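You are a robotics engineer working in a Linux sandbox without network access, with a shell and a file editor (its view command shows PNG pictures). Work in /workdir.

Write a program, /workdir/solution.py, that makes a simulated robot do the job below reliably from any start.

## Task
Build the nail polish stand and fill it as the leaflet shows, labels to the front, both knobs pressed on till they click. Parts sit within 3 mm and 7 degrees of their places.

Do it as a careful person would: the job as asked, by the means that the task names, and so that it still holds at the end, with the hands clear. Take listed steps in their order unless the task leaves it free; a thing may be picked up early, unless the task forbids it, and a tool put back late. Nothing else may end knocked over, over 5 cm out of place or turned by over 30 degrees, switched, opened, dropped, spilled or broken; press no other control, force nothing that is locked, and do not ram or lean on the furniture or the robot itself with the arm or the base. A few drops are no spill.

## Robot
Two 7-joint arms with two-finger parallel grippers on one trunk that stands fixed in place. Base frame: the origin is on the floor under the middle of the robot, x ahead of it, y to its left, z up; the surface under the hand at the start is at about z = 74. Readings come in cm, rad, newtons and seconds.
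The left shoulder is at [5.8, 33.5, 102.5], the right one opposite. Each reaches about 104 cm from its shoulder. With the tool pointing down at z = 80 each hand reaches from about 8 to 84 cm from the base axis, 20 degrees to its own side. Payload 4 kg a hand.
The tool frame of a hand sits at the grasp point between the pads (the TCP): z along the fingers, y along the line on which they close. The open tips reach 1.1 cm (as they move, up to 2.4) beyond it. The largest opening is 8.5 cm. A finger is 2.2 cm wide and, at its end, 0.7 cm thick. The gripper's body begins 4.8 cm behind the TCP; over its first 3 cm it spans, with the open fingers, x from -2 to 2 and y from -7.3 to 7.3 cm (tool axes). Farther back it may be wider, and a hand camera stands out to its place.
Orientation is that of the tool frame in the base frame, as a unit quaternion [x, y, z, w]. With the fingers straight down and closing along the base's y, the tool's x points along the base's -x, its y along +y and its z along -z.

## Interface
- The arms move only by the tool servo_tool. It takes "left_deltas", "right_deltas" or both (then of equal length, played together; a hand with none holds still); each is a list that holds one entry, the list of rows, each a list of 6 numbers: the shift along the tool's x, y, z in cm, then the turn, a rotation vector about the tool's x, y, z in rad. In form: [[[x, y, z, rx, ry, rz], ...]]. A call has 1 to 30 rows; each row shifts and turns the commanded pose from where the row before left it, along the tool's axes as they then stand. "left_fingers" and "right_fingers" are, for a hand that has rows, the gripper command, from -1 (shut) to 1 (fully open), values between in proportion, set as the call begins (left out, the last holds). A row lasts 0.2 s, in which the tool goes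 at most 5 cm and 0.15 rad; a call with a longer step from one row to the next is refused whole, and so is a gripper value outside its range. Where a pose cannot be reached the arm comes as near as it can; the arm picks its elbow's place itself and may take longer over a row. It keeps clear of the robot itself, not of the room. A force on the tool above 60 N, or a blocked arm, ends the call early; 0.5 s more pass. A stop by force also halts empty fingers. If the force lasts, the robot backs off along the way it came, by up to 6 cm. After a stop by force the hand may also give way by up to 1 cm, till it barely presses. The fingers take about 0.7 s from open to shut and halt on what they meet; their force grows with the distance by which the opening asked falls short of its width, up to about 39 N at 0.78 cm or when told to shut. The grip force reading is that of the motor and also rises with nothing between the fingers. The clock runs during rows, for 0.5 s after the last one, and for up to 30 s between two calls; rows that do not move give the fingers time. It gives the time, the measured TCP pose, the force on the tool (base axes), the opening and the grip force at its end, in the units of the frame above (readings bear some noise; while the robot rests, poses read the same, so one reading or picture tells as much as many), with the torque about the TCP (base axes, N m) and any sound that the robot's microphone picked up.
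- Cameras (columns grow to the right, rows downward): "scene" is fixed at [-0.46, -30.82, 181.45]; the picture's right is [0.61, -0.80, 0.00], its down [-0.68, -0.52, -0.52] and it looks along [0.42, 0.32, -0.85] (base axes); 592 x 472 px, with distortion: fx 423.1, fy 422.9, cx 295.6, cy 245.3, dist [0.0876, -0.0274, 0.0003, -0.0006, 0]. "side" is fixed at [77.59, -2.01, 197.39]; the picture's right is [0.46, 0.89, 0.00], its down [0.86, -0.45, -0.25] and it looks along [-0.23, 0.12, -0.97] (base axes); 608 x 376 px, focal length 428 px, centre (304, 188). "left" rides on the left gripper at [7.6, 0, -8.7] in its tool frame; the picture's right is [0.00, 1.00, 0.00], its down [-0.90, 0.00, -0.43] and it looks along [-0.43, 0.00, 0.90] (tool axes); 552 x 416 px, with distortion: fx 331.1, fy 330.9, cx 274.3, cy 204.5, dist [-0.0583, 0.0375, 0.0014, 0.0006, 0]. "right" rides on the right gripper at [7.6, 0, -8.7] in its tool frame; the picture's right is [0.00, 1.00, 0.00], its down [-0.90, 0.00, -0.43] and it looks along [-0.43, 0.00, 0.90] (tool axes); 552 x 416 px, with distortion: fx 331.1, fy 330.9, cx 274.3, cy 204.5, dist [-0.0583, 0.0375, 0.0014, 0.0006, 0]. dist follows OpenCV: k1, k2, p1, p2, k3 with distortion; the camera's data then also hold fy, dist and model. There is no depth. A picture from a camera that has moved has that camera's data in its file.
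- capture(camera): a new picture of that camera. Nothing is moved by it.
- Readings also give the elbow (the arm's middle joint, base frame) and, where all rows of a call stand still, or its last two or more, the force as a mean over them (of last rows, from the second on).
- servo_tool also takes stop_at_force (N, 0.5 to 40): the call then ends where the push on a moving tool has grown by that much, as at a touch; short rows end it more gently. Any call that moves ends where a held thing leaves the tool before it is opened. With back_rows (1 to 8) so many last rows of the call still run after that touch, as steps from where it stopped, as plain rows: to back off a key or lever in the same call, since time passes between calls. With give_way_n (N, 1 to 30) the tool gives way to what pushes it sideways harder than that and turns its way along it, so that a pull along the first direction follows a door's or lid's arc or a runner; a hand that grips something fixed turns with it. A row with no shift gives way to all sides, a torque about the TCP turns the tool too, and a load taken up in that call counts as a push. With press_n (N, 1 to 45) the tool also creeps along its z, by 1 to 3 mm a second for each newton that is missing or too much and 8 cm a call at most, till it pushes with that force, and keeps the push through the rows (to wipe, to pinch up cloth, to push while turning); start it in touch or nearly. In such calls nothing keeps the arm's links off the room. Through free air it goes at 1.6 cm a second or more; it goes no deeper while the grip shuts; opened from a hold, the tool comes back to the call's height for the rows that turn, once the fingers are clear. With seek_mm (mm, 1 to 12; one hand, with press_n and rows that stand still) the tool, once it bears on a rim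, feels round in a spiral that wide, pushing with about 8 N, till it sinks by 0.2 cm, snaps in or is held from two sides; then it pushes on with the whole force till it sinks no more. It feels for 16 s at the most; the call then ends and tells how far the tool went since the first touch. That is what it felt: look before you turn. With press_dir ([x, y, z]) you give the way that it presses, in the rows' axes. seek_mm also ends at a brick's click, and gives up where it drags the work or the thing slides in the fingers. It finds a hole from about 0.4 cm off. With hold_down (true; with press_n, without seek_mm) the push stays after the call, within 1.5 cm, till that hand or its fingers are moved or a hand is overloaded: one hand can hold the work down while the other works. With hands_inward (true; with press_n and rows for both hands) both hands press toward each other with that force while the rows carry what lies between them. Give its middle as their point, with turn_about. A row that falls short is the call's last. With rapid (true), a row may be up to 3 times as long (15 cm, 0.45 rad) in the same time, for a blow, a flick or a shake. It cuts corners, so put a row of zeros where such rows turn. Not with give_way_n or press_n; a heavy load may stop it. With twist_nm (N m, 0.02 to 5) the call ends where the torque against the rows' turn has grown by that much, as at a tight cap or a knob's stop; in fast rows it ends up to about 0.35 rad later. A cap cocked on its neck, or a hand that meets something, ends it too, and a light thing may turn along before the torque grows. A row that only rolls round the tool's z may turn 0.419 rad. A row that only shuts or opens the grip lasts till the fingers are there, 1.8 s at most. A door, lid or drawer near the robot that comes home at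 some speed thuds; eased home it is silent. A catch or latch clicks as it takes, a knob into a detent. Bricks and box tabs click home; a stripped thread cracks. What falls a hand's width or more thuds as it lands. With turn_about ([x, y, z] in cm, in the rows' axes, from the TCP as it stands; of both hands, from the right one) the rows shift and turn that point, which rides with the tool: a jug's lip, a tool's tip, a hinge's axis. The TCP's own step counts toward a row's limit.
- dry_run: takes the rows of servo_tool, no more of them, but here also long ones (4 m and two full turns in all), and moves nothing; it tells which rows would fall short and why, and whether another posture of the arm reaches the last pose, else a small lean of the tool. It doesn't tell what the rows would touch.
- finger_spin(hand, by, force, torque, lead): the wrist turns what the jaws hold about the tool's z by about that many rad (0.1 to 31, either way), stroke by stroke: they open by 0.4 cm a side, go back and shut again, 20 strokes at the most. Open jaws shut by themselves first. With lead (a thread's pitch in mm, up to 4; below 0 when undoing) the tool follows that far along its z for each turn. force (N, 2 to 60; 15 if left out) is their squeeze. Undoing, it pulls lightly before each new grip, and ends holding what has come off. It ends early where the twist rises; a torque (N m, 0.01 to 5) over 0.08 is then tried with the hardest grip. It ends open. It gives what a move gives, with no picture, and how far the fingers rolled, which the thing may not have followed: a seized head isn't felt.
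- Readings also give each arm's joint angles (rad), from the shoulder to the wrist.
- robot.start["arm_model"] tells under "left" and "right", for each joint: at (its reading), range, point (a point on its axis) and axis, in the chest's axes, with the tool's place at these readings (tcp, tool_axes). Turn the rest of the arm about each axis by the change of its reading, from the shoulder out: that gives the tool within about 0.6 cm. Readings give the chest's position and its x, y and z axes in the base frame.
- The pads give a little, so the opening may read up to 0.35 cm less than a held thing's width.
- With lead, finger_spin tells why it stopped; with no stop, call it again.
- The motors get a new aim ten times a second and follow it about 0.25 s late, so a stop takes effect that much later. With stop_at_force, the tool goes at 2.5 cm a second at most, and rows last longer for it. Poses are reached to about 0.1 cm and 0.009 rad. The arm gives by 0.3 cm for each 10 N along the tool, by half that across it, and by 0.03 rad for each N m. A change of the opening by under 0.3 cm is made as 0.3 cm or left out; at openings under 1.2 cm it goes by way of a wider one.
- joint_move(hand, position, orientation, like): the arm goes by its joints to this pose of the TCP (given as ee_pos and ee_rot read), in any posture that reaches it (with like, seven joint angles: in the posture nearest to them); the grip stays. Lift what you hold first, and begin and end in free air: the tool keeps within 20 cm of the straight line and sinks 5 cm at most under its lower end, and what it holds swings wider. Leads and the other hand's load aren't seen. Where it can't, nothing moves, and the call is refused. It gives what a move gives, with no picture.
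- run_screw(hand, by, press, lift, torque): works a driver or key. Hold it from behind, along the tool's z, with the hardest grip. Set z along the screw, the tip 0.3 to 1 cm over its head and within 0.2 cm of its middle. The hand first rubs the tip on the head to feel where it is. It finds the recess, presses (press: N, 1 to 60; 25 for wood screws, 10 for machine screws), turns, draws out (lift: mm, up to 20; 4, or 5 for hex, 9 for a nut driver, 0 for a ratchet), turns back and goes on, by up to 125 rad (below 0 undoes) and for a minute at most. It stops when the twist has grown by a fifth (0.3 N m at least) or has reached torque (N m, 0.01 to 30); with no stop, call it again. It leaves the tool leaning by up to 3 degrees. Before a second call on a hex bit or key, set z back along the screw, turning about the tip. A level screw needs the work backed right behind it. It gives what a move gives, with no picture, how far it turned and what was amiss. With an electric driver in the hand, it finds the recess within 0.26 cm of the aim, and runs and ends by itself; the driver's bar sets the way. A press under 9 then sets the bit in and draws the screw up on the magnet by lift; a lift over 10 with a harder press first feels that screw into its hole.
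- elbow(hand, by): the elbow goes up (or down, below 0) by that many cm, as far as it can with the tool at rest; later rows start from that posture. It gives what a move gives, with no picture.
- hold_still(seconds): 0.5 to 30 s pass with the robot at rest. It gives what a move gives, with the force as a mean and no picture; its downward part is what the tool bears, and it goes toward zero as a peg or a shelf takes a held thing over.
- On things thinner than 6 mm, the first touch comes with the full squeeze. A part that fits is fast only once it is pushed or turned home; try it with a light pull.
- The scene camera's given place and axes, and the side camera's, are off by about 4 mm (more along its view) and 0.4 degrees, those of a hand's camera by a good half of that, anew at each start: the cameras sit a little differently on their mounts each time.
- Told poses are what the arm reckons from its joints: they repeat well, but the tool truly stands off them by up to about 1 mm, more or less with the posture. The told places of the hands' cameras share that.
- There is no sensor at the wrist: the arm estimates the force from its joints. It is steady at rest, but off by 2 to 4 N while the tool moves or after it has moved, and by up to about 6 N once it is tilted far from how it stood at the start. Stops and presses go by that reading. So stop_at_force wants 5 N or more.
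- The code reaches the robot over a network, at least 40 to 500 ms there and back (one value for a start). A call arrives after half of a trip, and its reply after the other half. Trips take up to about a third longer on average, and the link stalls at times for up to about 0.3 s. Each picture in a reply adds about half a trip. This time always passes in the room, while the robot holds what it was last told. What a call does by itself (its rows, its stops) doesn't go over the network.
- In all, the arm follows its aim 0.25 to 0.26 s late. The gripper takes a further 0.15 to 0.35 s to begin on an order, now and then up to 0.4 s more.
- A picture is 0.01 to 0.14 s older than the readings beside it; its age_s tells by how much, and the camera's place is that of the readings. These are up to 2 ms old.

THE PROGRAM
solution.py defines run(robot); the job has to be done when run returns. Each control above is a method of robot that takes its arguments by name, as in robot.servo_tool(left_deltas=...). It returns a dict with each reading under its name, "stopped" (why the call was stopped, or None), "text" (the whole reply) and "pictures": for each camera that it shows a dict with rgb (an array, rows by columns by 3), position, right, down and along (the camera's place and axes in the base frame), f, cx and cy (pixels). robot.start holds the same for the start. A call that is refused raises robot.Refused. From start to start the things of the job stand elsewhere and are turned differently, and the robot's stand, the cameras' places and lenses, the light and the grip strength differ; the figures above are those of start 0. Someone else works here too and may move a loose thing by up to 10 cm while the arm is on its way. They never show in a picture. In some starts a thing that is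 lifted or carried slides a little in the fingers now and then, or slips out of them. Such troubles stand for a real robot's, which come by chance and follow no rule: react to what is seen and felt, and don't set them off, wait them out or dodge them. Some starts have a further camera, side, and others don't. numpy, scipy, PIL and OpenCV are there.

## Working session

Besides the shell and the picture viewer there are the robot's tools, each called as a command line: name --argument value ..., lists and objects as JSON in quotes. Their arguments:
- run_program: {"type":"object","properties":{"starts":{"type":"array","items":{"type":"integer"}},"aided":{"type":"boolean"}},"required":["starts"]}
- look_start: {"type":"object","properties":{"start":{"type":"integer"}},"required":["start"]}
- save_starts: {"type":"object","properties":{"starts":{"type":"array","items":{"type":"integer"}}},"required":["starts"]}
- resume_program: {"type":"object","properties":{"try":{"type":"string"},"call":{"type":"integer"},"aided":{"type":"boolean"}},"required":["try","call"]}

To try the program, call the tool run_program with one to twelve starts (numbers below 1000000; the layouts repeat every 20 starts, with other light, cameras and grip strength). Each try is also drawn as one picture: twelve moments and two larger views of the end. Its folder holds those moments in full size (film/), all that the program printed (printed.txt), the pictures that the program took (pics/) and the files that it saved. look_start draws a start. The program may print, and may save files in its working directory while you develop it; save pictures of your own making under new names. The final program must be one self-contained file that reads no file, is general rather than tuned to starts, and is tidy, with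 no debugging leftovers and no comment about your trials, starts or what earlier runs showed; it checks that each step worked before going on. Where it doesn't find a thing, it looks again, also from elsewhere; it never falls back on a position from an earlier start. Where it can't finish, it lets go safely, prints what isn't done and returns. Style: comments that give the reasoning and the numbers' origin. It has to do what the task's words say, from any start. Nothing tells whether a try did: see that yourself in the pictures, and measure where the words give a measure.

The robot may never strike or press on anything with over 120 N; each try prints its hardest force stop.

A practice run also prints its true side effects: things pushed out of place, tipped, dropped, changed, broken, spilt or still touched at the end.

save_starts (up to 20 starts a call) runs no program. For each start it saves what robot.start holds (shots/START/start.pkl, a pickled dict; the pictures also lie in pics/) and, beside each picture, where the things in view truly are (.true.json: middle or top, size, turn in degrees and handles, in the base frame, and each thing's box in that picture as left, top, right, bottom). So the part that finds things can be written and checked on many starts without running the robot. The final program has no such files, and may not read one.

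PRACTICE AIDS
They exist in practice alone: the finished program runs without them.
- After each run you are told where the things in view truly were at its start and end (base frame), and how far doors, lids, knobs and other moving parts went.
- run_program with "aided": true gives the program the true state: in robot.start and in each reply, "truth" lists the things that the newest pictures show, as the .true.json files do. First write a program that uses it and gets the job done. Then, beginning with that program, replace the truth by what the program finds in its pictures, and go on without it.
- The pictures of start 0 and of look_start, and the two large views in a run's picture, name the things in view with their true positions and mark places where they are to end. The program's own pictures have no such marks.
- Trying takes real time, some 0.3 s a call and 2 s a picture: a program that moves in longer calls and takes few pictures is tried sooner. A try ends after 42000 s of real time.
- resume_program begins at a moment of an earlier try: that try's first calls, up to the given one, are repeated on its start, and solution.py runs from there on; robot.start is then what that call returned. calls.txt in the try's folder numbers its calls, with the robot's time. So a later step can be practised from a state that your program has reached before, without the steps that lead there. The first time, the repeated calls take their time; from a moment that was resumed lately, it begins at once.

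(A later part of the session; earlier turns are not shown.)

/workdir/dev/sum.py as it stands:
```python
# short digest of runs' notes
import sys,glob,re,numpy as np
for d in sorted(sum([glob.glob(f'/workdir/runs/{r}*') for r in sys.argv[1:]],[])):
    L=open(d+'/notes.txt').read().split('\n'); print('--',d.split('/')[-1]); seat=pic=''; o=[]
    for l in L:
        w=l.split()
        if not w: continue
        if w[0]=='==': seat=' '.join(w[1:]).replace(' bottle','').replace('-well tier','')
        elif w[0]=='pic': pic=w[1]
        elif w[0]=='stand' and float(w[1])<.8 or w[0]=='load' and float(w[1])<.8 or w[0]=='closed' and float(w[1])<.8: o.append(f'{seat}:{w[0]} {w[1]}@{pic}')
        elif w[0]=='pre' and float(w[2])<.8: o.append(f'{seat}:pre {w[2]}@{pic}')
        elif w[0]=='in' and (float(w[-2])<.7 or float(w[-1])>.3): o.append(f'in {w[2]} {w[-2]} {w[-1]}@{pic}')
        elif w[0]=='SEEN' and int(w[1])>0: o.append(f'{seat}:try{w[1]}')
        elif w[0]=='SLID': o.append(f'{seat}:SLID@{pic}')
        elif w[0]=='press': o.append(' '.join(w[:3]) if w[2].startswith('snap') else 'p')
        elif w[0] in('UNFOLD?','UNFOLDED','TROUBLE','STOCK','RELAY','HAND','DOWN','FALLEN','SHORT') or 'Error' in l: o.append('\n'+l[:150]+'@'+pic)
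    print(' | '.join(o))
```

run_program --starts '[143,150,151,152,153,154,155,156,157,158]'

```text
start 143: the program ran to its end; ended at 1836 s after 965 calls; force stops 0; side effects: none; picture: runs/033_start143/film.png
truly, at the start (base frame, cm): stand base middle [38.4, -8.0, 74.6], turned 180.0 degrees; stepped side middle [49.6, 11.1, 85.4], turned -95.0 degrees; stepped side middle [50.0, 15.1, 85.4], turned -95.0 degrees; back rail middle [50.2, 19.6, 77.0], turned -5.0 degrees; header sign middle [43.9, 29.7, 75.7], turned -6.0 degrees; three-well tier middle [42.9, -38.0, 74.7], turned -86.0 degrees; sealed polish middle [33.4, -52.1, 77.8], turned -108.0 degrees; sealed polish middle [35.7, -39.0, 77.8], turned -85.0 degrees; sealed polish middle [27.8, -26.5, 77.8], turned -103.0 degrees; four-well tier middle [58.6, -33.2, 74.7], turned -95.0 degrees; sealed polish middle [36.3, -28.1, 77.8], turned -89.0 degrees; sealed polish middle [29.2, -21.7, 77.8], turned -86.0 degrees; sealed polish middle [33.2, -46.8, 77.8], turned -95.0 degrees; sealed polish middle [27.4, -43.2, 77.8], turned -64.0 degrees; three-well tier middle [50.4, -36.7, 74.7], turned -86.0 degrees; sealed polish middle [35.1, -20.9, 77.8], turned -105.0 degrees
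truly, at the end (base frame, cm): stand base middle [38.4, -8.0, 74.6], turned 180.0 degrees; stepped side middle [28.9, -8.2, 84.8], turned 180.0 degrees; stepped side middle [48.0, -8.2, 84.8], turned 180.0 degrees; back rail middle [38.5, -14.4, 85.2], turned 0.0 degrees; header sign middle [38.5, -15.9, 92.9], turned 0.0 degrees; three-well tier middle [38.4, -11.0, 84.1], turned 0.0 degrees; sealed polish middle [43.0, -1.9, 81.8], turned 180.0 degrees; sealed polish middle [38.4, -1.8, 81.8], turned 180.0 degrees; sealed polish middle [33.9, -1.8, 81.8], turned 180.0 degrees; four-well tier middle [38.5, -6.4, 81.1], turned -180.0 degrees; sealed polish middle [45.4, -6.5, 84.8], turned -179.0 degrees; sealed polish middle [40.8, -6.4, 84.8], turned -180.0 degrees; sealed polish middle [36.2, -6.4, 84.8], turned -180.0 degrees; sealed polish middle [31.5, -6.4, 84.8], turned 179.0 degrees; three-well tier middle [38.5, -1.8, 78.1], turned 0.0 degrees; sealed polish middle [43.1, -11.0, 87.8], turned -179.0 degrees
Looking anew: the four-well tier was not between the fingers.
Looking anew: the brown bottle was not between the fingers.
Looking anew: the pink bottle has shifted in the fingers.
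Looking anew: the knob has shifted in the fingers.
The stand is built and filled.

start 150: the program ran to its end; ended at 997 s after 525 calls; force stops 0; side effects: none; picture: runs/033_start150/film.png
truly, at the start (base frame, cm): stand base middle [46.8, 7.2, 74.6], turned -179.0 degrees; stepped side middle [48.9, 26.5, 85.4], turned -92.0 degrees; stepped side middle [49.0, 30.5, 85.4], turned -92.0 degrees; back rail middle [49.0, 35.0, 77.0], turned -2.0 degrees; header sign middle [36.3, 41.5, 75.7], turned 178.0 degrees; three-well tier middle [40.8, -27.4, 74.7], turned -93.0 degrees; sealed polish middle [31.8, -35.3, 77.8], turned -91.0 degrees; sealed polish middle [34.4, -25.2, 77.8], turned -89.0 degrees; sealed polish middle [28.8, -14.0, 77.8], turned -72.0 degrees; four-well tier middle [57.2, -29.5, 74.7], turned -92.0 degrees; sealed polish middle [40.7, -9.5, 77.8], turned -94.0 degrees; sealed polish middle [26.0, -3.6, 77.8], turned -87.0 degrees; sealed polish middle [29.9, -30.7, 77.8], turned -102.0 degrees; sealed polish middle [28.0, -23.5, 77.8], turned -97.0 degrees; three-well tier middle [49.6, -21.7, 74.7], turned -94.0 degrees; sealed polish middle [46.6, -6.4, 77.8], turned -99.0 degrees
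truly, at the end (base frame, cm): stand base middle [46.8, 7.3, 74.6], turned -179.0 degrees; stepped side middle [37.3, 6.9, 84.8], turned -179.0 degrees; stepped side middle [56.3, 7.2, 84.8], turned -179.0 degrees; back rail middle [46.9, 0.9, 85.2], turned 1.0 degrees; header sign middle [46.9, -0.7, 92.9], turned -179.0 degrees; three-well tier middle [46.8, 4.3, 84.1], turned 1.0 degrees; sealed polish middle [51.3, 13.6, 81.8], turned -179.0 degrees; sealed polish middle [46.7, 13.5, 81.8], turned -179.0 degrees; sealed polish middle [42.1, 13.4, 81.8], turned -180.0 degrees; four-well tier middle [46.7, 8.8, 81.1], turned -179.0 degrees; sealed polish middle [53.7, 9.0, 84.8], turned -179.0 degrees; sealed polish middle [49.0, 8.9, 84.8], turned -179.0 degrees; sealed polish middle [44.4, 8.8, 84.8], turned -180.0 degrees; sealed polish middle [39.9, 8.8, 84.8], turned -179.0 degrees; three-well tier middle [46.7, 13.5, 78.1], turned -179.0 degrees; sealed polish middle [51.5, 4.3, 87.8], turned -180.0 degrees
The stand is built and filled.

start 151: the program ran to its end; ended at 854 s after 510 calls; force stops 0; side effects: none; picture: runs/033_start151/film.png
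truly, at the start (base frame, cm): stand base middle [57.8, 4.8, 74.6], turned -92.0 degrees; stepped side middle [61.9, 21.2, 85.4], turned -89.0 degrees; stepped side middle [61.8, 25.2, 85.4], turned -89.0 degrees; back rail middle [61.6, 29.7, 77.0], turned 1.0 degrees; header sign middle [56.3, 48.5, 75.7], turned -52.0 degrees; three-well tier middle [48.1, -27.1, 74.7], turned 93.0 degrees; sealed polish middle [38.2, -36.5, 77.8], turned -101.0 degrees; sealed polish middle [40.8, -24.4, 77.8], turned -96.0 degrees; sealed polish middle [45.4, -11.8, 77.8], turned -89.0 degrees; four-well tier middle [64.1, -30.9, 74.7], turned 94.0 degrees; sealed polish middle [40.2, -12.4, 77.8], turned -93.0 degrees; sealed polish middle [32.7, -2.1, 77.8], turned 143.0 degrees; sealed polish middle [33.8, -29.0, 77.8], turned -83.0 degrees; sealed polish middle [33.1, -13.7, 77.8], turned 168.0 degrees; three-well tier middle [55.6, -28.3, 74.7], turned -93.0 degrees; sealed polish middle [40.6, -4.8, 77.8], turned -80.0 degrees
truly, at the end (base frame, cm): stand base middle [57.8, 4.8, 74.6], turned -92.0 degrees; stepped side middle [57.6, -4.7, 84.8], turned -92.0 degrees; stepped side middle [58.4, 14.3, 84.8], turned -92.0 degrees; back rail middle [64.2, 4.5, 85.2], turned 88.0 degrees; header sign middle [65.6, 4.5, 92.9], turned -92.0 degrees; three-well tier middle [51.6, 5.1, 78.1], turned 88.0 degrees; sealed polish middle [51.8, 9.7, 81.8], turned -92.0 degrees; sealed polish middle [51.6, 5.1, 81.8], turned -92.0 degrees; sealed polish middle [51.4, 0.5, 81.8], turned -92.0 degrees; four-well tier middle [56.2, 4.9, 81.1], turned 88.0 degrees; sealed polish middle [56.5, 11.8, 84.8], turned -92.0 degrees; sealed polish middle [56.3, 7.1, 84.8], turned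 -92.0 degrees; sealed polish middle [56.1, 2.6, 84.8], turned -93.0 degrees; sealed polish middle [56.0, -2.0, 84.8], turned -92.0 degrees; three-well tier middle [60.8, 4.7, 84.1], turned -92.0 degrees; sealed polish middle [61.0, 9.2, 87.8], turned -93.0 degrees
The stand is built and filled.

start 152: the program ran to its end; ended at 975 s after 530 calls; force stops 0; side effects: none; picture: runs/033_start152/film.png
truly, at the start (base frame, cm): stand base middle [38.0, -6.5, 74.6], turned 178.0 degrees; stepped side middle [46.8, 7.8, 85.4], turned -88.0 degrees; stepped side middle [46.7, 11.8, 85.4], turned -88.0 degrees; back rail middle [46.3, 16.3, 77.0], turned 2.0 degrees; header sign middle [43.3, 27.0, 75.7], turned -6.0 degrees; three-well tier middle [43.5, -33.4, 74.7], turned -89.0 degrees; sealed polish middle [28.9, -48.2, 77.8], turned -62.0 degrees; sealed polish middle [36.5, -41.4, 77.8], turned -89.0 degrees; sealed polish middle [28.3, -29.8, 77.8], turned -129.0 degrees; four-well tier middle [65.7, -6.6, 74.7], turned 153.0 degrees; sealed polish middle [35.6, -28.1, 77.8], turned -103.0 degrees; sealed polish middle [26.1, -20.0, 77.8], turned -96.0 degrees; sealed polish middle [36.9, -46.7, 77.8], turned -102.0 degrees; sealed polish middle [27.1, -41.6, 77.8], turned -73.0 degrees; three-well tier middle [49.9, -42.2, 74.7], turned -89.0 degrees; sealed polish middle [32.0, -22.9, 77.8], turned -131.0 degrees
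truly, at the end (base frame, cm): stand base middle [38.0, -6.4, 74.6], turned 178.0 degrees; stepped side middle [28.5, -6.2, 84.8], turned 177.0 degrees; stepped side middle [47.5, -7.0, 84.8], turned 177.0 degrees; back rail middle [37.7, -12.8, 85.2], turned -3.0 degrees; header sign middle [37.7, -14.3, 92.9], turned -2.0 degrees; three-well tier middle [37.9, -9.4, 84.1], turned -3.0 degrees; sealed polish middle [43.0, -0.5, 81.8], turned 178.0 degrees; sealed polish middle [38.3, -0.3, 81.8], turned 177.0 degrees; sealed polish middle [33.7, 0.1, 81.8], turned 177.0 degrees; four-well tier middle [38.1, -4.8, 81.1], turned 177.0 degrees; sealed polish middle [45.0, -5.1, 84.8], turned 177.0 degrees; sealed polish middle [40.4, -4.9, 84.8], turned 177.0 degrees; sealed polish middle [35.8, -4.7, 84.8], turned 178.0 degrees; sealed polish middle [31.2, -4.4, 84.8], turned 178.0 degrees; three-well tier middle [38.3, -0.2, 78.1], turned -3.0 degrees; sealed polish middle [42.4, -9.6, 87.8], turned 177.0 degrees
The stand is built and filled.

start 153: the program ran to its end; ended at 815 s after 485 calls; force stops 0; side effects: none; picture: runs/033_start153/film.png
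truly, at the start (base frame, cm): stand base middle [52.1, -4.7, 74.6], turned -102.0 degrees; stepped side middle [48.9, 14.3, 85.4], turned -88.0 degrees; stepped side middle [48.8, 18.3, 85.4], turned -88.0 degrees; back rail middle [48.4, 22.8, 77.0], turned 2.0 degrees; header sign middle [45.8, 38.0, 75.7], turned 167.0 degrees; three-well tier middle [41.4, -34.3, 74.7], turned -90.0 degrees; sealed polish middle [26.4, -44.6, 77.8], turned -54.0 degrees; sealed polish middle [33.9, -34.9, 77.8], turned -106.0 degrees; sealed polish middle [28.0, -22.3, 77.8], turned -74.0 degrees; four-well tier middle [58.8, -33.0, 74.7], turned -97.0 degrees; sealed polish middle [35.9, -24.5, 77.8], turned -104.0 degrees; sealed polish middle [26.8, -6.1, 77.8], turned -108.0 degrees; sealed polish middle [32.0, -40.6, 77.8], turned -90.0 degrees; sealed polish middle [27.1, -35.2, 77.8], turned -68.0 degrees; three-well tier middle [49.7, -46.2, 74.7], turned 92.0 degrees; sealed polish middle [35.3, -16.2, 77.8], turned -63.0 degrees
truly, at the end (base frame, cm): stand base middle [52.2, -4.8, 74.6], turned -102.0 degrees; stepped side middle [50.3, -14.1, 84.8], turned -103.0 degrees; stepped side middle [54.4, 4.5, 84.8], turned -103.0 degrees; back rail middle [58.4, -6.1, 85.2], turned 77.0 degrees; header sign middle [59.9, -6.5, 92.9], turned -103.0 degrees; three-well tier middle [55.1, -5.4, 84.1], turned -103.0 degrees; sealed polish middle [47.2, 1.1, 81.8], turned -103.0 degrees; sealed polish middle [46.2, -3.4, 81.8], turned -103.0 degrees; sealed polish middle [45.2, -7.9, 81.8], turned -103.0 degrees; four-well tier middle [50.6, -4.4, 81.1], turned -102.0 degrees; sealed polish middle [52.2, 2.3, 84.8], turned -102.0 degrees; sealed polish middle [51.2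, -2.2, 84.8], turned -102.0 degrees; sealed polish middle [50.1, -6.7, 84.8], turned -103.0 degrees; sealed polish middle [49.1, -11.1, 84.8], turned -102.0 degrees; three-well tier middle [46.2, -3.4, 78.1], turned 78.0 degrees; sealed polish middle [56.1, -0.9, 87.8], turned -102.0 degrees
The stand is built and filled.

start 154: the program ran to its end; ended at 857 s after 486 calls; force stops 0; side effects: none; picture: runs/033_start154/film.png
truly, at the start (base frame, cm): stand base middle [60.1, 6.8, 74.6], turned -92.0 degrees; stepped side middle [56.1, 25.5, 85.4], turned -89.0 degrees; stepped side middle [56.0, 29.5, 85.4], turned -89.0 degrees; back rail middle [55.8, 34.0, 77.0], turned 1.0 degrees; header sign middle [52.7, 43.3, 75.7], turned 176.0 degrees; three-well tier middle [50.6, -24.8, 74.7], turned -88.0 degrees; sealed polish middle [38.9, -33.0, 77.8], turned -101.0 degrees; sealed polish middle [43.1, -26.5, 77.8], turned -80.0 degrees; sealed polish middle [43.1, -1.6, 77.8], turned -89.0 degrees; four-well tier middle [74.8, -17.3, 74.7], turned -88.0 degrees; sealed polish middle [40.4, -14.2, 77.8], turned -53.0 degrees; sealed polish middle [41.9, 6.1, 77.8], turned -117.0 degrees; sealed polish middle [43.7, -33.8, 77.8], turned -69.0 degrees; sealed polish middle [35.6, -27.1, 77.8], turned -101.0 degrees; three-well tier middle [58.0, -24.9, 74.7], turned -94.0 degrees; sealed polish middle [42.0, -8.2, 77.8], turned -56.0 degrees
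truly, at the end (base frame, cm): stand base middle [60.2, 6.8, 74.6], turned -91.0 degrees; stepped side middle [60.1, -2.7, 84.8], turned -92.0 degrees; stepped side middle [60.6, 16.3, 84.8], turned -92.0 degrees; back rail middle [66.6, 6.6, 85.2], turned 89.0 degrees; header sign middle [68.1, 6.5, 92.9], turned -92.0 degrees; three-well tier middle [63.2, 6.7, 84.1], turned -92.0 degrees; sealed polish middle [54.1, 11.6, 81.8], turned -91.0 degrees; sealed polish middle [54.0, 7.1, 81.8], turned -92.0 degrees; sealed polish middle [53.9, 2.5, 81.8], turned -91.0 degrees; four-well tier middle [58.6, 6.9, 81.1], turned -91.0 degrees; sealed polish middle [58.7, 13.7, 84.8], turned -92.0 degrees; sealed polish middle [58.7, 9.2, 84.8], turned -91.0 degrees; sealed polish middle [58.5, 4.5, 84.8], turned -91.0 degrees; sealed polish middle [58.4, 0.0, 84.8], turned -91.0 degrees; three-well tier middle [54.0, 7.0, 78.1], turned -91.0 degrees; sealed polish middle [63.3, 11.3, 87.8], turned -92.0 degrees
The stand is built and filled.

start 155: the program ran to its end; ended at 1126 s after 607 calls; force stops 0; side effects: none; picture: runs/033_start155/film.png
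truly, at the start (base frame, cm): stand base middle [48.9, 2.4, 74.6], turned -97.0 degrees; stepped side middle [51.2, 21.9, 85.4], turned -86.0 degrees; stepped side middle [50.9, 25.9, 85.4], turned -86.0 degrees; back rail middle [50.4, 30.3, 77.0], turned 4.0 degrees; header sign middle [51.6, 41.6, 75.7], turned 15.0 degrees; three-well tier middle [40.5, -23.8, 74.7], turned -98.0 degrees; sealed polish middle [30.1, -37.2, 77.8], turned -119.0 degrees; sealed polish middle [33.1, -23.8, 77.8], turned -98.0 degrees; sealed polish middle [25.7, -14.3, 77.8], turned -114.0 degrees; four-well tier middle [58.7, -23.8, 74.7], turned -83.0 degrees; sealed polish middle [33.8, -13.0, 77.8], turned -84.0 degrees; sealed polish middle [25.5, -7.7, 77.8], turned -85.0 degrees; sealed polish middle [32.8, -32.3, 77.8], turned -80.0 degrees; sealed polish middle [27.2, -27.6, 77.8], turned -96.0 degrees; three-well tier middle [49.6, -23.8, 74.7], turned -86.0 degrees; sealed polish middle [28.3, 3.5, 77.8], turned -89.0 degrees
truly, at the end (base frame, cm): stand base middle [48.9, 2.5, 74.6], turned -97.0 degrees; stepped side middle [48.0, -7.0, 84.8], turned -97.0 degrees; stepped side middle [50.3, 11.9, 84.8], turned -97.0 degrees; back rail middle [55.3, 1.7, 85.2], turned 83.0 degrees; header sign middle [56.8, 1.5, 92.9], turned 83.0 degrees; three-well tier middle [51.9, 2.1, 84.1], turned -97.0 degrees; sealed polish middle [43.4, 7.8, 81.8], turned -97.0 degrees; sealed polish middle [42.8, 3.2, 81.8], turned -97.0 degrees; sealed polish middle [42.2, -1.4, 81.8], turned -97.0 degrees; four-well tier middle [47.4, 2.7, 81.1], turned -97.0 degrees; sealed polish middle [48.2, 9.5, 84.8], turned -98.0 degrees; sealed polish middle [47.6, 5.0, 84.8], turned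 -97.0 degrees; sealed polish middle [47.1, 0.4, 84.8], turned -97.0 degrees; sealed polish middle [46.5, -4.2, 84.8], turned -98.0 degrees; three-well tier middle [42.8, 3.2, 78.1], turned -97.0 degrees; sealed polish middle [52.5, 6.7, 87.8], turned -98.0 degrees
Looking anew: the red bottle has shifted in the fingers.
Looking anew: the black bottle is not in its place.
The stand is built and filled.

start 156: the program ran to its end; ended at 912 s after 517 calls; force stops 0; side effects: none; picture: runs/033_start156/film.png
truly, at the start (base frame, cm): stand base middle [56.3, 5.8, 74.6], turned 174.0 degrees; stepped side middle [51.6, 27.8, 85.4], turned -89.0 degrees; stepped side middle [51.5, 31.8, 85.4], turned -89.0 degrees; back rail middle [51.3, 36.3, 77.0], turned 1.0 degrees; header sign middle [47.6, 52.9, 75.7], turned 10.0 degrees; three-well tier middle [46.5, -18.0, 74.7], turned -93.0 degrees; sealed polish middle [36.8, -30.1, 77.8], turned 27.0 degrees; sealed polish middle [37.3, -18.2, 77.8], turned 1.0 degrees; sealed polish middle [31.4, -7.0, 77.8], turned 76.0 degrees; four-well tier middle [62.2, -18.5, 74.7], turned -90.0 degrees; sealed polish middle [37.2, 4.8, 77.8], turned -101.0 degrees; sealed polish middle [30.3, 4.7, 77.8], turned -91.0 degrees; sealed polish middle [40.0, -24.3, 77.8], turned -119.0 degrees; sealed polish middle [37.9, -7.9, 77.8], turned -64.0 degrees; three-well tier middle [55.3, -19.0, 74.7], turned -93.0 degrees; sealed polish middle [34.9, -1.9, 77.8], turned -72.0 degrees
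truly, at the end (base frame, cm): stand base middle [56.3, 5.7, 74.6], turned 174.0 degrees; stepped side middle [46.8, 6.6, 84.8], turned 173.0 degrees; stepped side middle [65.7, 4.4, 84.8], turned 174.0 degrees; back rail middle [55.6, -0.6, 85.2], turned -7.0 degrees; header sign middle [55.4, -2.1, 92.9], turned 174.0 degrees; three-well tier middle [57.0, 11.9, 78.1], turned 173.0 degrees; sealed polish middle [61.6, 11.3, 81.8], turned 173.0 degrees; sealed polish middle [57.1, 11.9, 81.8], turned 173.0 degrees; sealed polish middle [52.4, 12.4, 81.8], turned 173.0 degrees; four-well tier middle [56.5, 7.3, 81.1], turned -7.0 degrees; sealed polish middle [63.3, 6.5, 84.8], turned 174.0 degrees; sealed polish middle [58.7, 7.1, 84.8], turned 174.0 degrees; sealed polish middle [54.2, 7.6, 84.8], turned 173.0 degrees; sealed polish middle [49.6, 8.0, 84.8], turned 173.0 degrees; three-well tier middle [56.0, 2.8, 84.1], turned -7.0 degrees; sealed polish middle [60.6, 2.2, 87.8], turned 174.0 degrees
The stand is built and filled.

start 157: the program ran to its end; ended at 1093 s after 644 calls; force stops 0; side effects: none; picture: runs/033_start157/film.png
truly, at the start (base frame, cm): stand base middle [52.0, 5.7, 74.6], turned -4.0 degrees; stepped side middle [51.5, 25.9, 85.4], turned -96.0 degrees; stepped side middle [51.9, 29.9, 85.4], turned -96.0 degrees; back rail middle [52.2, 34.4, 77.0], turned -6.0 degrees; header sign middle [48.3, 40.4, 75.7], turned -2.0 degrees; three-well tier middle [42.3, -28.0, 74.7], turned -84.0 degrees; sealed polish middle [27.1, -35.1, 77.8], turned -79.0 degrees; sealed polish middle [34.2, -23.8, 77.8], turned -76.0 degrees; sealed polish middle [28.0, -2.3, 77.8], turned -155.0 degrees; four-well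 tier middle [58.1, -21.8, 74.7], turned -81.0 degrees; sealed polish middle [35.3, -11.5, 77.8], turned 12.0 degrees; sealed polish middle [34.6, 1.4, 77.8], turned -71.0 degrees; sealed polish middle [33.1, -29.1, 77.8], turned -71.0 degrees; sealed polish middle [26.1, -26.0, 77.8], turned -70.0 degrees; three-well tier middle [49.6, -23.5, 74.7], turned -90.0 degrees; sealed polish middle [25.6, 5.0, 77.8], turned -83.0 degrees
truly, at the end (base frame, cm): stand base middle [52.0, 5.7, 74.6], turned -4.0 degrees; stepped side middle [42.5, 6.2, 84.8], turned 176.0 degrees; stepped side middle [61.5, 4.7, 84.8], turned 176.0 degrees; back rail middle [51.5, -0.7, 85.2], turned -4.0 degrees; header sign middle [51.4, -2.3, 92.9], turned -5.0 degrees; three-well tier middle [51.8, 2.6, 84.1], turned -4.0 degrees; sealed polish middle [57.0, 11.6, 81.8], turned 175.0 degrees; sealed polish middle [52.4, 11.9, 81.8], turned 176.0 degrees; sealed polish middle [47.9, 12.2, 81.8], turned 175.0 degrees; four-well tier middle [52.1, 7.2, 81.1], turned -4.0 degrees; sealed polish middle [59.0, 6.7, 84.8], turned 176.0 degrees; sealed polish middle [54.4, 7.1, 84.8], turned 175.0 degrees; sealed polish middle [49.8, 7.5, 84.8], turned 176.0 degrees; sealed polish middle [45.2, 7.7, 84.8], turned 176.0 degrees; three-well tier middle [52.4, 11.9, 78.1], turned -4.0 degrees; sealed polish middle [56.4, 2.3, 87.8], turned 176.0 degrees
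Looking anew: the brown bottle has shifted in the fingers.
The stand is built and filled.

start 158: the program ran to its end; ended at 1082 s after 597 calls; force stops 0; side effects: none; picture: runs/033_start158/film.png
truly, at the start (base frame, cm): stand base middle [47.9, 5.7, 74.6], turned -90.0 degrees; stepped side middle [55.4, 23.6, 85.4], turned -73.0 degrees; stepped side middle [54.3, 27.4, 85.4], turned -73.0 degrees; back rail middle [52.8, 31.6, 77.0], turned 17.0 degrees; header sign middle [47.3, 45.6, 75.7], turned 162.0 degrees; three-well tier middle [41.1, -26.7, 74.7], turned -98.0 degrees; sealed polish middle [26.8, -29.6, 77.8], turned -69.0 degrees; sealed polish middle [33.2, -24.1, 77.8], turned -112.0 degrees; sealed polish middle [26.0, -12.8, 77.8], turned -150.0 degrees; four-well tier middle [61.2, -24.3, 74.7], turned -89.0 degrees; sealed polish middle [42.7, -10.1, 77.8], turned -62.0 degrees; sealed polish middle [29.4, -1.8, 77.8], turned -116.0 degrees; sealed polish middle [31.4, -37.3, 77.8], turned -39.0 degrees; sealed polish middle [32.1, -32.4, 77.8], turned -82.0 degrees; three-well tier middle [50.4, -33.1, 74.7], turned 84.0 degrees; sealed polish middle [33.9, 0.5, 77.8], turned -91.0 degrees
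truly, at the end (base frame, cm): stand base middle [47.9, 5.7, 74.6], turned -90.0 degrees; stepped side middle [48.0, -3.8, 84.8], turned -90.0 degrees; stepped side middle [48.1, 15.2, 84.8], turned -90.0 degrees; back rail middle [54.2, 5.7, 85.2], turned 90.0 degrees; header sign middle [55.7, 5.6, 92.9], turned 90.0 degrees; three-well tier middle [50.9, 5.7, 84.1], turned -90.0 degrees; sealed polish middle [41.8, 10.3, 81.8], turned -90.0 degrees; sealed polish middle [41.7, 5.8, 81.8], turned -90.0 degrees; sealed polish middle [41.7, 1.2, 81.8], turned -91.0 degrees; four-well tier middle [46.3, 5.7, 81.1], turned -91.0 degrees; sealed polish middle [46.3, 12.6, 84.8], turned -90.0 degrees; sealed polish middle [46.3, 8.0, 84.8], turned -90.0 degrees; sealed polish middle [46.2, 3.4, 84.8], turned -90.0 degrees; sealed polish middle [46.2, -1.2, 84.8], turned -91.0 degrees; three-well tier middle [41.7, 5.7, 78.1], turned 90.0 degrees; sealed polish middle [50.9, 10.2, 87.8], turned -91.0 degrees
Looking anew: the three-well tier was not between the fingers.
The stand is built and filled.
```

```bash
cd /workdir && python3 dev/sum.py 033 | head -120; wc -l src/*.py
```

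```text
-- 033_start143

STOCK cams bright grain@ | 
UNFOLDED left@ | 
UNFOLDED right@ | 
STOCK 92.0 21 []@13 | side:SLID@16 | three:load 0.69@27 | three:SLID@27 | 
TROUBLE the four-well tier was not between the fingers 248.2@29 | 
FALLEN four-well tier [ 62.679 -28.491  74.661] [ 0.000 -0.000  1.000]@48 | 
STOCK 373.1 21 []@48 | 
RELAY brown bottle left 1.45 3.25 [0.000 0.000 7.217] [ 0.001 -0.000 -1.000]@63 | brown:closed 0.56@65 | 
TROUBLE the brown bottle was not between the fingers 517.9@65 | 
FALLEN brown bottle [ 35.075 -20.895  77.790] [0.000 0.000 1.000]@84 | 
STOCK 638.4 21 []@84 | 
RELAY brown bottle left 1.45 3.25 [0.000 0.000 7.217] [-0.000  0.000 -1.000]@84 | brown:closed 0.7@86 | 
DOWN brown bottle [60.000 -2.000 77.800] [0.000 0.000 1.000]@86 | 
UNFOLD? left 0 [-2.297, -1.066, -2.213, 0.867, -0.782, 1.484, 1.122] [60.033 -2.025 88.090]@86 | 
UNFOLDED left@86 | 
FALLEN brown bottle [60.044 -1.989 77.792] [-0.000  0.000  1.000]@91 | 
RELAY blue bottle left 1.45 3.25 [-0.002 -0.001  7.367] [ 0.000  0.000 -1.000]@111 | 
DOWN blue bottle [ 38.000 -26.000  77.800] [0.000 0.000 1.000]@113 | 
UNFOLD? right 0 [-2.384, -0.801, -2.358, 1.405, -0.244, 1.581, 0.66] [ 43.262 -22.180  92.103]@116 | 
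UNFOLDED right@116 | 
FALLEN blue bottle [ 37.958 -26.045  77.797] [ 0.000 -0.000  1.000]@118 | pink:load 0.28@131 | 
TROUBLE the pink bottle has shifted in the fingers 1092.3@131 | pink:load 0.29@132 | 
DOWN pink bottle [ 42.000 -28.000  77.800] [0.000 0.000 1.000]@132 | 
STOCK 1184.4 21 []@146 | red:load 0.75@155 | press 15 snap | knob:load 0.19@180 | knob:SLID@180 | 
TROUBLE the knob has shifted in the fingers 1473.1@180 | knob:load 0.35@181 | knob:SLID@181 | 
DOWN knob [34.137 23.086 76.159] [-0.047  0.005  0.999]@181 | 
SHORT dry right [ 34.000  23.100 107.000  -0.100   0.000  -0.000] [ 32.000 -54.000 108.000  -0.700  -0.000   0.300] 1.01@181 | 
SHORT make_way right [ 1.700  2.500  0.300  0.700 -0.500 -1.200] [-3.051, -0.115, -2.536, 1.667, -0.077, 1.6, 3.061]@181 | 
UNFOLD? right 1 [-3.051, -0.115, -2.536, 1.667, -0.077, 1.6, 3.061] [ 32.360 -42.060 107.980]@181 | 
UNFOLDED right@181 | 
FALLEN knob [34.704 23.053 75.081] [ 0.989 -0.057  0.138]@200 | 
STOCK 1648.9 21 []@200 | 
RELAY knob left 2.2 4.0 [0.000 1.208 2.906] [-0.002 -0.766 -0.643]@200 | 
DOWN knob [34.000 24.000 75.070] [0.000 0.000 1.000]@202 | 
FALLEN knob [34.034 23.956 74.991] [-0.000  0.000  1.000]@207 | press 15 snap
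-- 033_start150

STOCK cams bright dark@ | 
UNFOLDED left@ | 
UNFOLDED right@ | 
STOCK 80.3 21 []@13 | 
RELAY brown bottle left 2.6 4.4 [-0.006 -0.000  3.970] [-0.001  0.000 -1.000]@43 | 
DOWN brown bottle [ 52.000 -12.000  77.800] [0.000 0.000 1.000]@45 | 
FALLEN brown bottle [ 51.950 -11.978  77.827] [-0.000 -0.000  1.000]@50 | p | press 25 snap | press 15 snap
-- 033_start151

STOCK cams grain cool@ | 
UNFOLDED left@ | 
UNFOLDED right@ | 
STOCK 70.0 21 []@13 | p | press 25 snap | press 15 snap
-- 033_start152

STOCK cams cool dark@ | 
UNFOLDED left@ | 
UNFOLDED right@ | 
STOCK 89.7 21 []@13 | side:load 0.78@21 | side:SLID@21 | three:stand 0.78@27 | 
RELAY blue bottle right 1.45 3.25 [0.454 0.787 6.974] [-0.410  0.287 -0.866]@64 | 
DOWN blue bottle [ 42.000 -28.000  77.800] [0.000 0.000 1.000]@66 | 
FALLEN blue bottle [ 42.010 -27.960  77.817] [-0.000 -0.000  1.000]@71 | press 15 snap | knob:load 0.79@116 | 
UNFOLD? right 0 [-2.231, -0.45, -2.29, 1.421, -0.34, 1.422, -1.148] [ 47.151 -14.665 104.281]@117 | 
UNFOLDED right@117 | press 15 snap
-- 033_start153

STOCK cams dark bright@ | 
UNFOLDED left@ | 
UNFOLDED right@ | 
STOCK 85.0 21 []@13 | header:closed 0.78@97 | header:load 0.7@98 | press 15 snap | p | press 25 snap
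-- 033_start154

STOCK cams dark cool@ | 
UNFOLDED left@ | 
UNFOLDED right@ | 
STOCK 77.0 21 []@13 | header:load 0.74@97 | header:SLID@97 | press 15 snap | p | press 25 snap
-- 033_start155

STOCK cams bright dark@ | 
UNFOLDED left@ | 
UNFOLDED right@ | 
STOCK 83.0 21 []@13 | red:load 0.2@81 | 
TROUBLE the red bottle has shifted in the fingers 619.3@81 | red:load 0.2@82 | 
DOWN red bottle [30.000  8.000 77.800] [0.000 0.000 1.000]@82 | 
STOCK 718.5 21 []@96 | 
TROUBLE the black bottle is not in its place 837.7@112 | 
STOCK 913.6 21 []@126 | p | press 25 snap | knob:load 0.7@140 | knob:SLID@140 | p | press 25 snap
-- 033_start156

STOCK cams dark warm@ | 
UNFOLDED left@ | 
UNFOLDED right@ | 
STOCK 70.8 21 []@13 | black:closed 0.77@55 | press 15 snap | p | press 25 snap
-- 033_start157

STOCK cams bright cool@ | 
UNFOLDED left@ | 
UNFOLDED right@ | 
STOCK 71.5 21 []@13 | back rail:load 0.49@42 | back rail:SLID@42 | brown:load 0.75@46 | brown:load 0.77@47 | brown:load 0.74@48 | 
SHORT rise right [ 0.100  0.000 -0.600 -0.300  0.100 -0.100] [0.457, 0.85, -0.328, 1.028, 0.239, 1.281, 0.89]@48 | brown:load 0.76@49 | brown:try1 | 
SHORT rise right [-0.100 -0.100  0.500  0.300  0.000 -0.100] [0.457, 0.84, -0.332, 1.002, 0.236, 1.321, 0.895]@49 | brown:load 0.77@50 | brown:load 0.76@51 | brown:try2 | brown:load 0.77@52 | 
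SHORT rise right [ 0.100  0.100 -0.600 -0.100  0.000  0.100] [0.452, 0.843, -0.333, 1.042, 0.241, 1.269, 0.906]@52 | brown:load 0.77@53 | brown:try3 | 
SHORT rise right [-0.100 -0.000  0.600  0.100 -0.100  0.000] [0.452, 0.834, -0.335, 1.021, 0.237, 1.302, 0.909]@53 | brown:load 0.73@54 | brown:load 0.75@55 | brown:try4 | brown:load 0.73@56 | brown:load 0.76@57 | brown:try5 | brown:load 0.72@58 | 
SHORT rise right [ 0.200  0.000 -0.600 -0.300  0.000 -0.200] [0.457, 0.852, -0.335, 1.026, 0.25, 1.286, 0.932]@58 | brown:load 0.68@59 | brown:try6 | 
SHORT rise right [-0.200 -0.100  0.600  0.200 -0.100  0.200] [0.457, 0.841, -0.337, 1.005, 0.246, 1.321, 0.937]@59 | brown:load 0.59@60 | brown:load 0.66@61 | brown:try7 | brown:load 0.66@62 | brown:load 0.65@63 | brown:try8 | brown:load 0.5@64 | brown:load 0.49@65 | 
TROUBLE the brown bottle has shifted in the fingers 470.6@65 | brown:load 0.49@66 | 
DOWN brown bottle [ 50.000 -14.000  77.800] [0.000 0.000 1.000]@66 | 
STOCK 559.2 21 []@80 | in header 0.99 0.32@136 | press 15 snap | press 15 snap
-- 033_start158

STOCK cams dark warm@ | 
UNFOLDED left@ | 
UNFOLDED right@ | 
STOCK 77.8 21 []@13 | 
TROUBLE the three-well tier was not between the fingers 202.1@24 | 
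FALLEN three-well tier [ 43.253 -36.041  74.674] [ 0.000 -0.000  1.000]@43 | 
STOCK 333.8 21 []@43 | press 15 snap | press 15 snap
   309 src/10_geom.py
   303 src/20_vision.py
   128 src/25_search.py
   305 src/30_arm.py
   128 src/35_fallen.py
   144 src/40_kit.py
   297 src/50_stock.py
   266 src/60_handle.py
   189 src/70_job.py
  2069 total
```

```bash
cd /workdir && python3 dev/ends.py 033; ls; cat dev/ends.py; cat dev/aid.py
```

```text
dev
pics
runs
shots
solution.py
src
src_014
src_021
src_026
src_030
src_031b
start0
tmp
# ends.py RUN: the last picture that the program took in each start, upright
import sys,glob,cv2,numpy as np
ims=[]
for d in sorted(sum([glob.glob(f'/workdir/runs/{r}*') for r in sys.argv[1:]],[])):
    f=sorted(glob.glob(d+'/pics/*.png'),key=lambda f:int(f.split('/')[-1].split('_')[0]))[-1]
    im=np.ascontiguousarray(cv2.imread(f)[::-1,::-1]); im=cv2.resize(im,None,fx=.85,fy=.85); cv2.putText(im,d.split('/')[-1],(4,14),0,.5,(0,255,255),1); ims.append(im)
H=max(i.shape[0] for i in ims);W=max(i.shape[1] for i in ims); c=4
M=np.zeros((H*((len(ims)+c-1)//c),W*c,3),np.uint8)
for k,i in enumerate(ims): M[k//c*H:k//c*H+i.shape[0],k%c*W:k%c*W+i.shape[1]]=i
cv2.imwrite('/workdir/tmp/a.png',M)
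# ---- development aids (never part of the final program)
import pickle,time,sys
np.set_printoptions(precision=3,suppress=True,linewidth=200,floatmode='fixed')
KIND={'stand base':BASE,'stepped side':SIDE,'back rail':RAIL,'header sign':HEADER,'three-well tier':TIER3,'four-well tier':TIER4,'sealed polish':BOTTLE}
LOG=[]; TAG=['']; _TXT=[]
def note(*a):
    _TXT.append(' '.join(str(x) for x in a))
def save_log(extra=None):
    pickle.dump(LOG,open('log.pkl','wb')); open('notes.txt','w').write('\n'.join(_TXT)+'\n')
def sv(a,b=None):
    s=step_between(np.eye(4),a) if b is None else step_between(a,b)
    return np.r_[s[:3],s[3:]/DEG]
def from_truth(T):
    return [Thing(KIND[t['name']],shift(t['centre'])@turn(t['yaw']*DEG*Z)@shift(-KIND[t['name']].middle)) for t in T if t['name'] in KIND]
def dump_things(c):
    return [(t.shape.name,t.colour,t.pose.copy(),None if t.parent is None else t.parent.name if t.parent in c.arms else 'base') for t in c.things]
def _look(s,arm):
    if s.laid_out is not None and not TAG[0]: TAG[0]='x'; pickle.dump(dict(cards=s.cards.astype(np.float32),lettering=s.lettering,laid_out=s.laid_out.points[np.unique(s.laid_out.convex_hull)]),open('first.pkl','wb'))
    r=s.robot.capture(camera=arm.name); p=r['pictures'][arm.name]
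    d=dict(tag=sys._getframe(1).f_code.co_name,picture=p,name=arm.name,tools={a.name:a.world() for a in s.arms},openings={a.name:a.read('grip_width') for a in s.arms},q=arm.read('joint angles'),truth=r.get('truth'),things=dump_things(s),mounts={k:m.pose.copy() for k,m in s.mounts.items()})
    LOG.append(d); note('  pic',len(LOG)-1,arm.name,d['tag'])
    v=View(p,arm.name,s.mounts[arm.name],d['tools'],d['openings']); v.index=len(LOG)-1
    return v
Cell.look=_look
_run=run
def run(robot):
    try: _run(robot)
    except Exception:
        import traceback; note(traceback.format_exc()); print(traceback.format_exc()[-300:])
    finally: save_log()
_call=Cell.call
def _c(s,control,**k):
    r=_call(s,control,**k); snd={a:b for a,b in s.readings.items() if 'sound' in a or 'heard' in a}
    if r or snd: note('  !',s.readings['clock'],sys._getframe(1).f_code.co_name,r,snd or '')
    return r
Cell.call=_c
def noted(tag,x):
    note(tag,np.round(x,2)); return x
_ir=Arm.in_reach
def _in_reach(s,c):
    r=_ir(s,c)
    if not r: note('SHORT dry',s.name,c[0].round(1),c[-1].round(1),round(max(s.strain(s.pose(x)) for x in c),2))
    return r
Arm.in_reach=_in_reach
_fo=Arm.follow
def _follow(s,c,*a,**k):
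    r=_fo(s,c,*a,**k)
    if r==FELL_SHORT: note('SHORT',sys._getframe(2).f_code.co_name,s.name,sv(s.pose(c[-1]),s.aim).round(1),s.read('joint angles'))
    return r
Arm.follow=_follow
```

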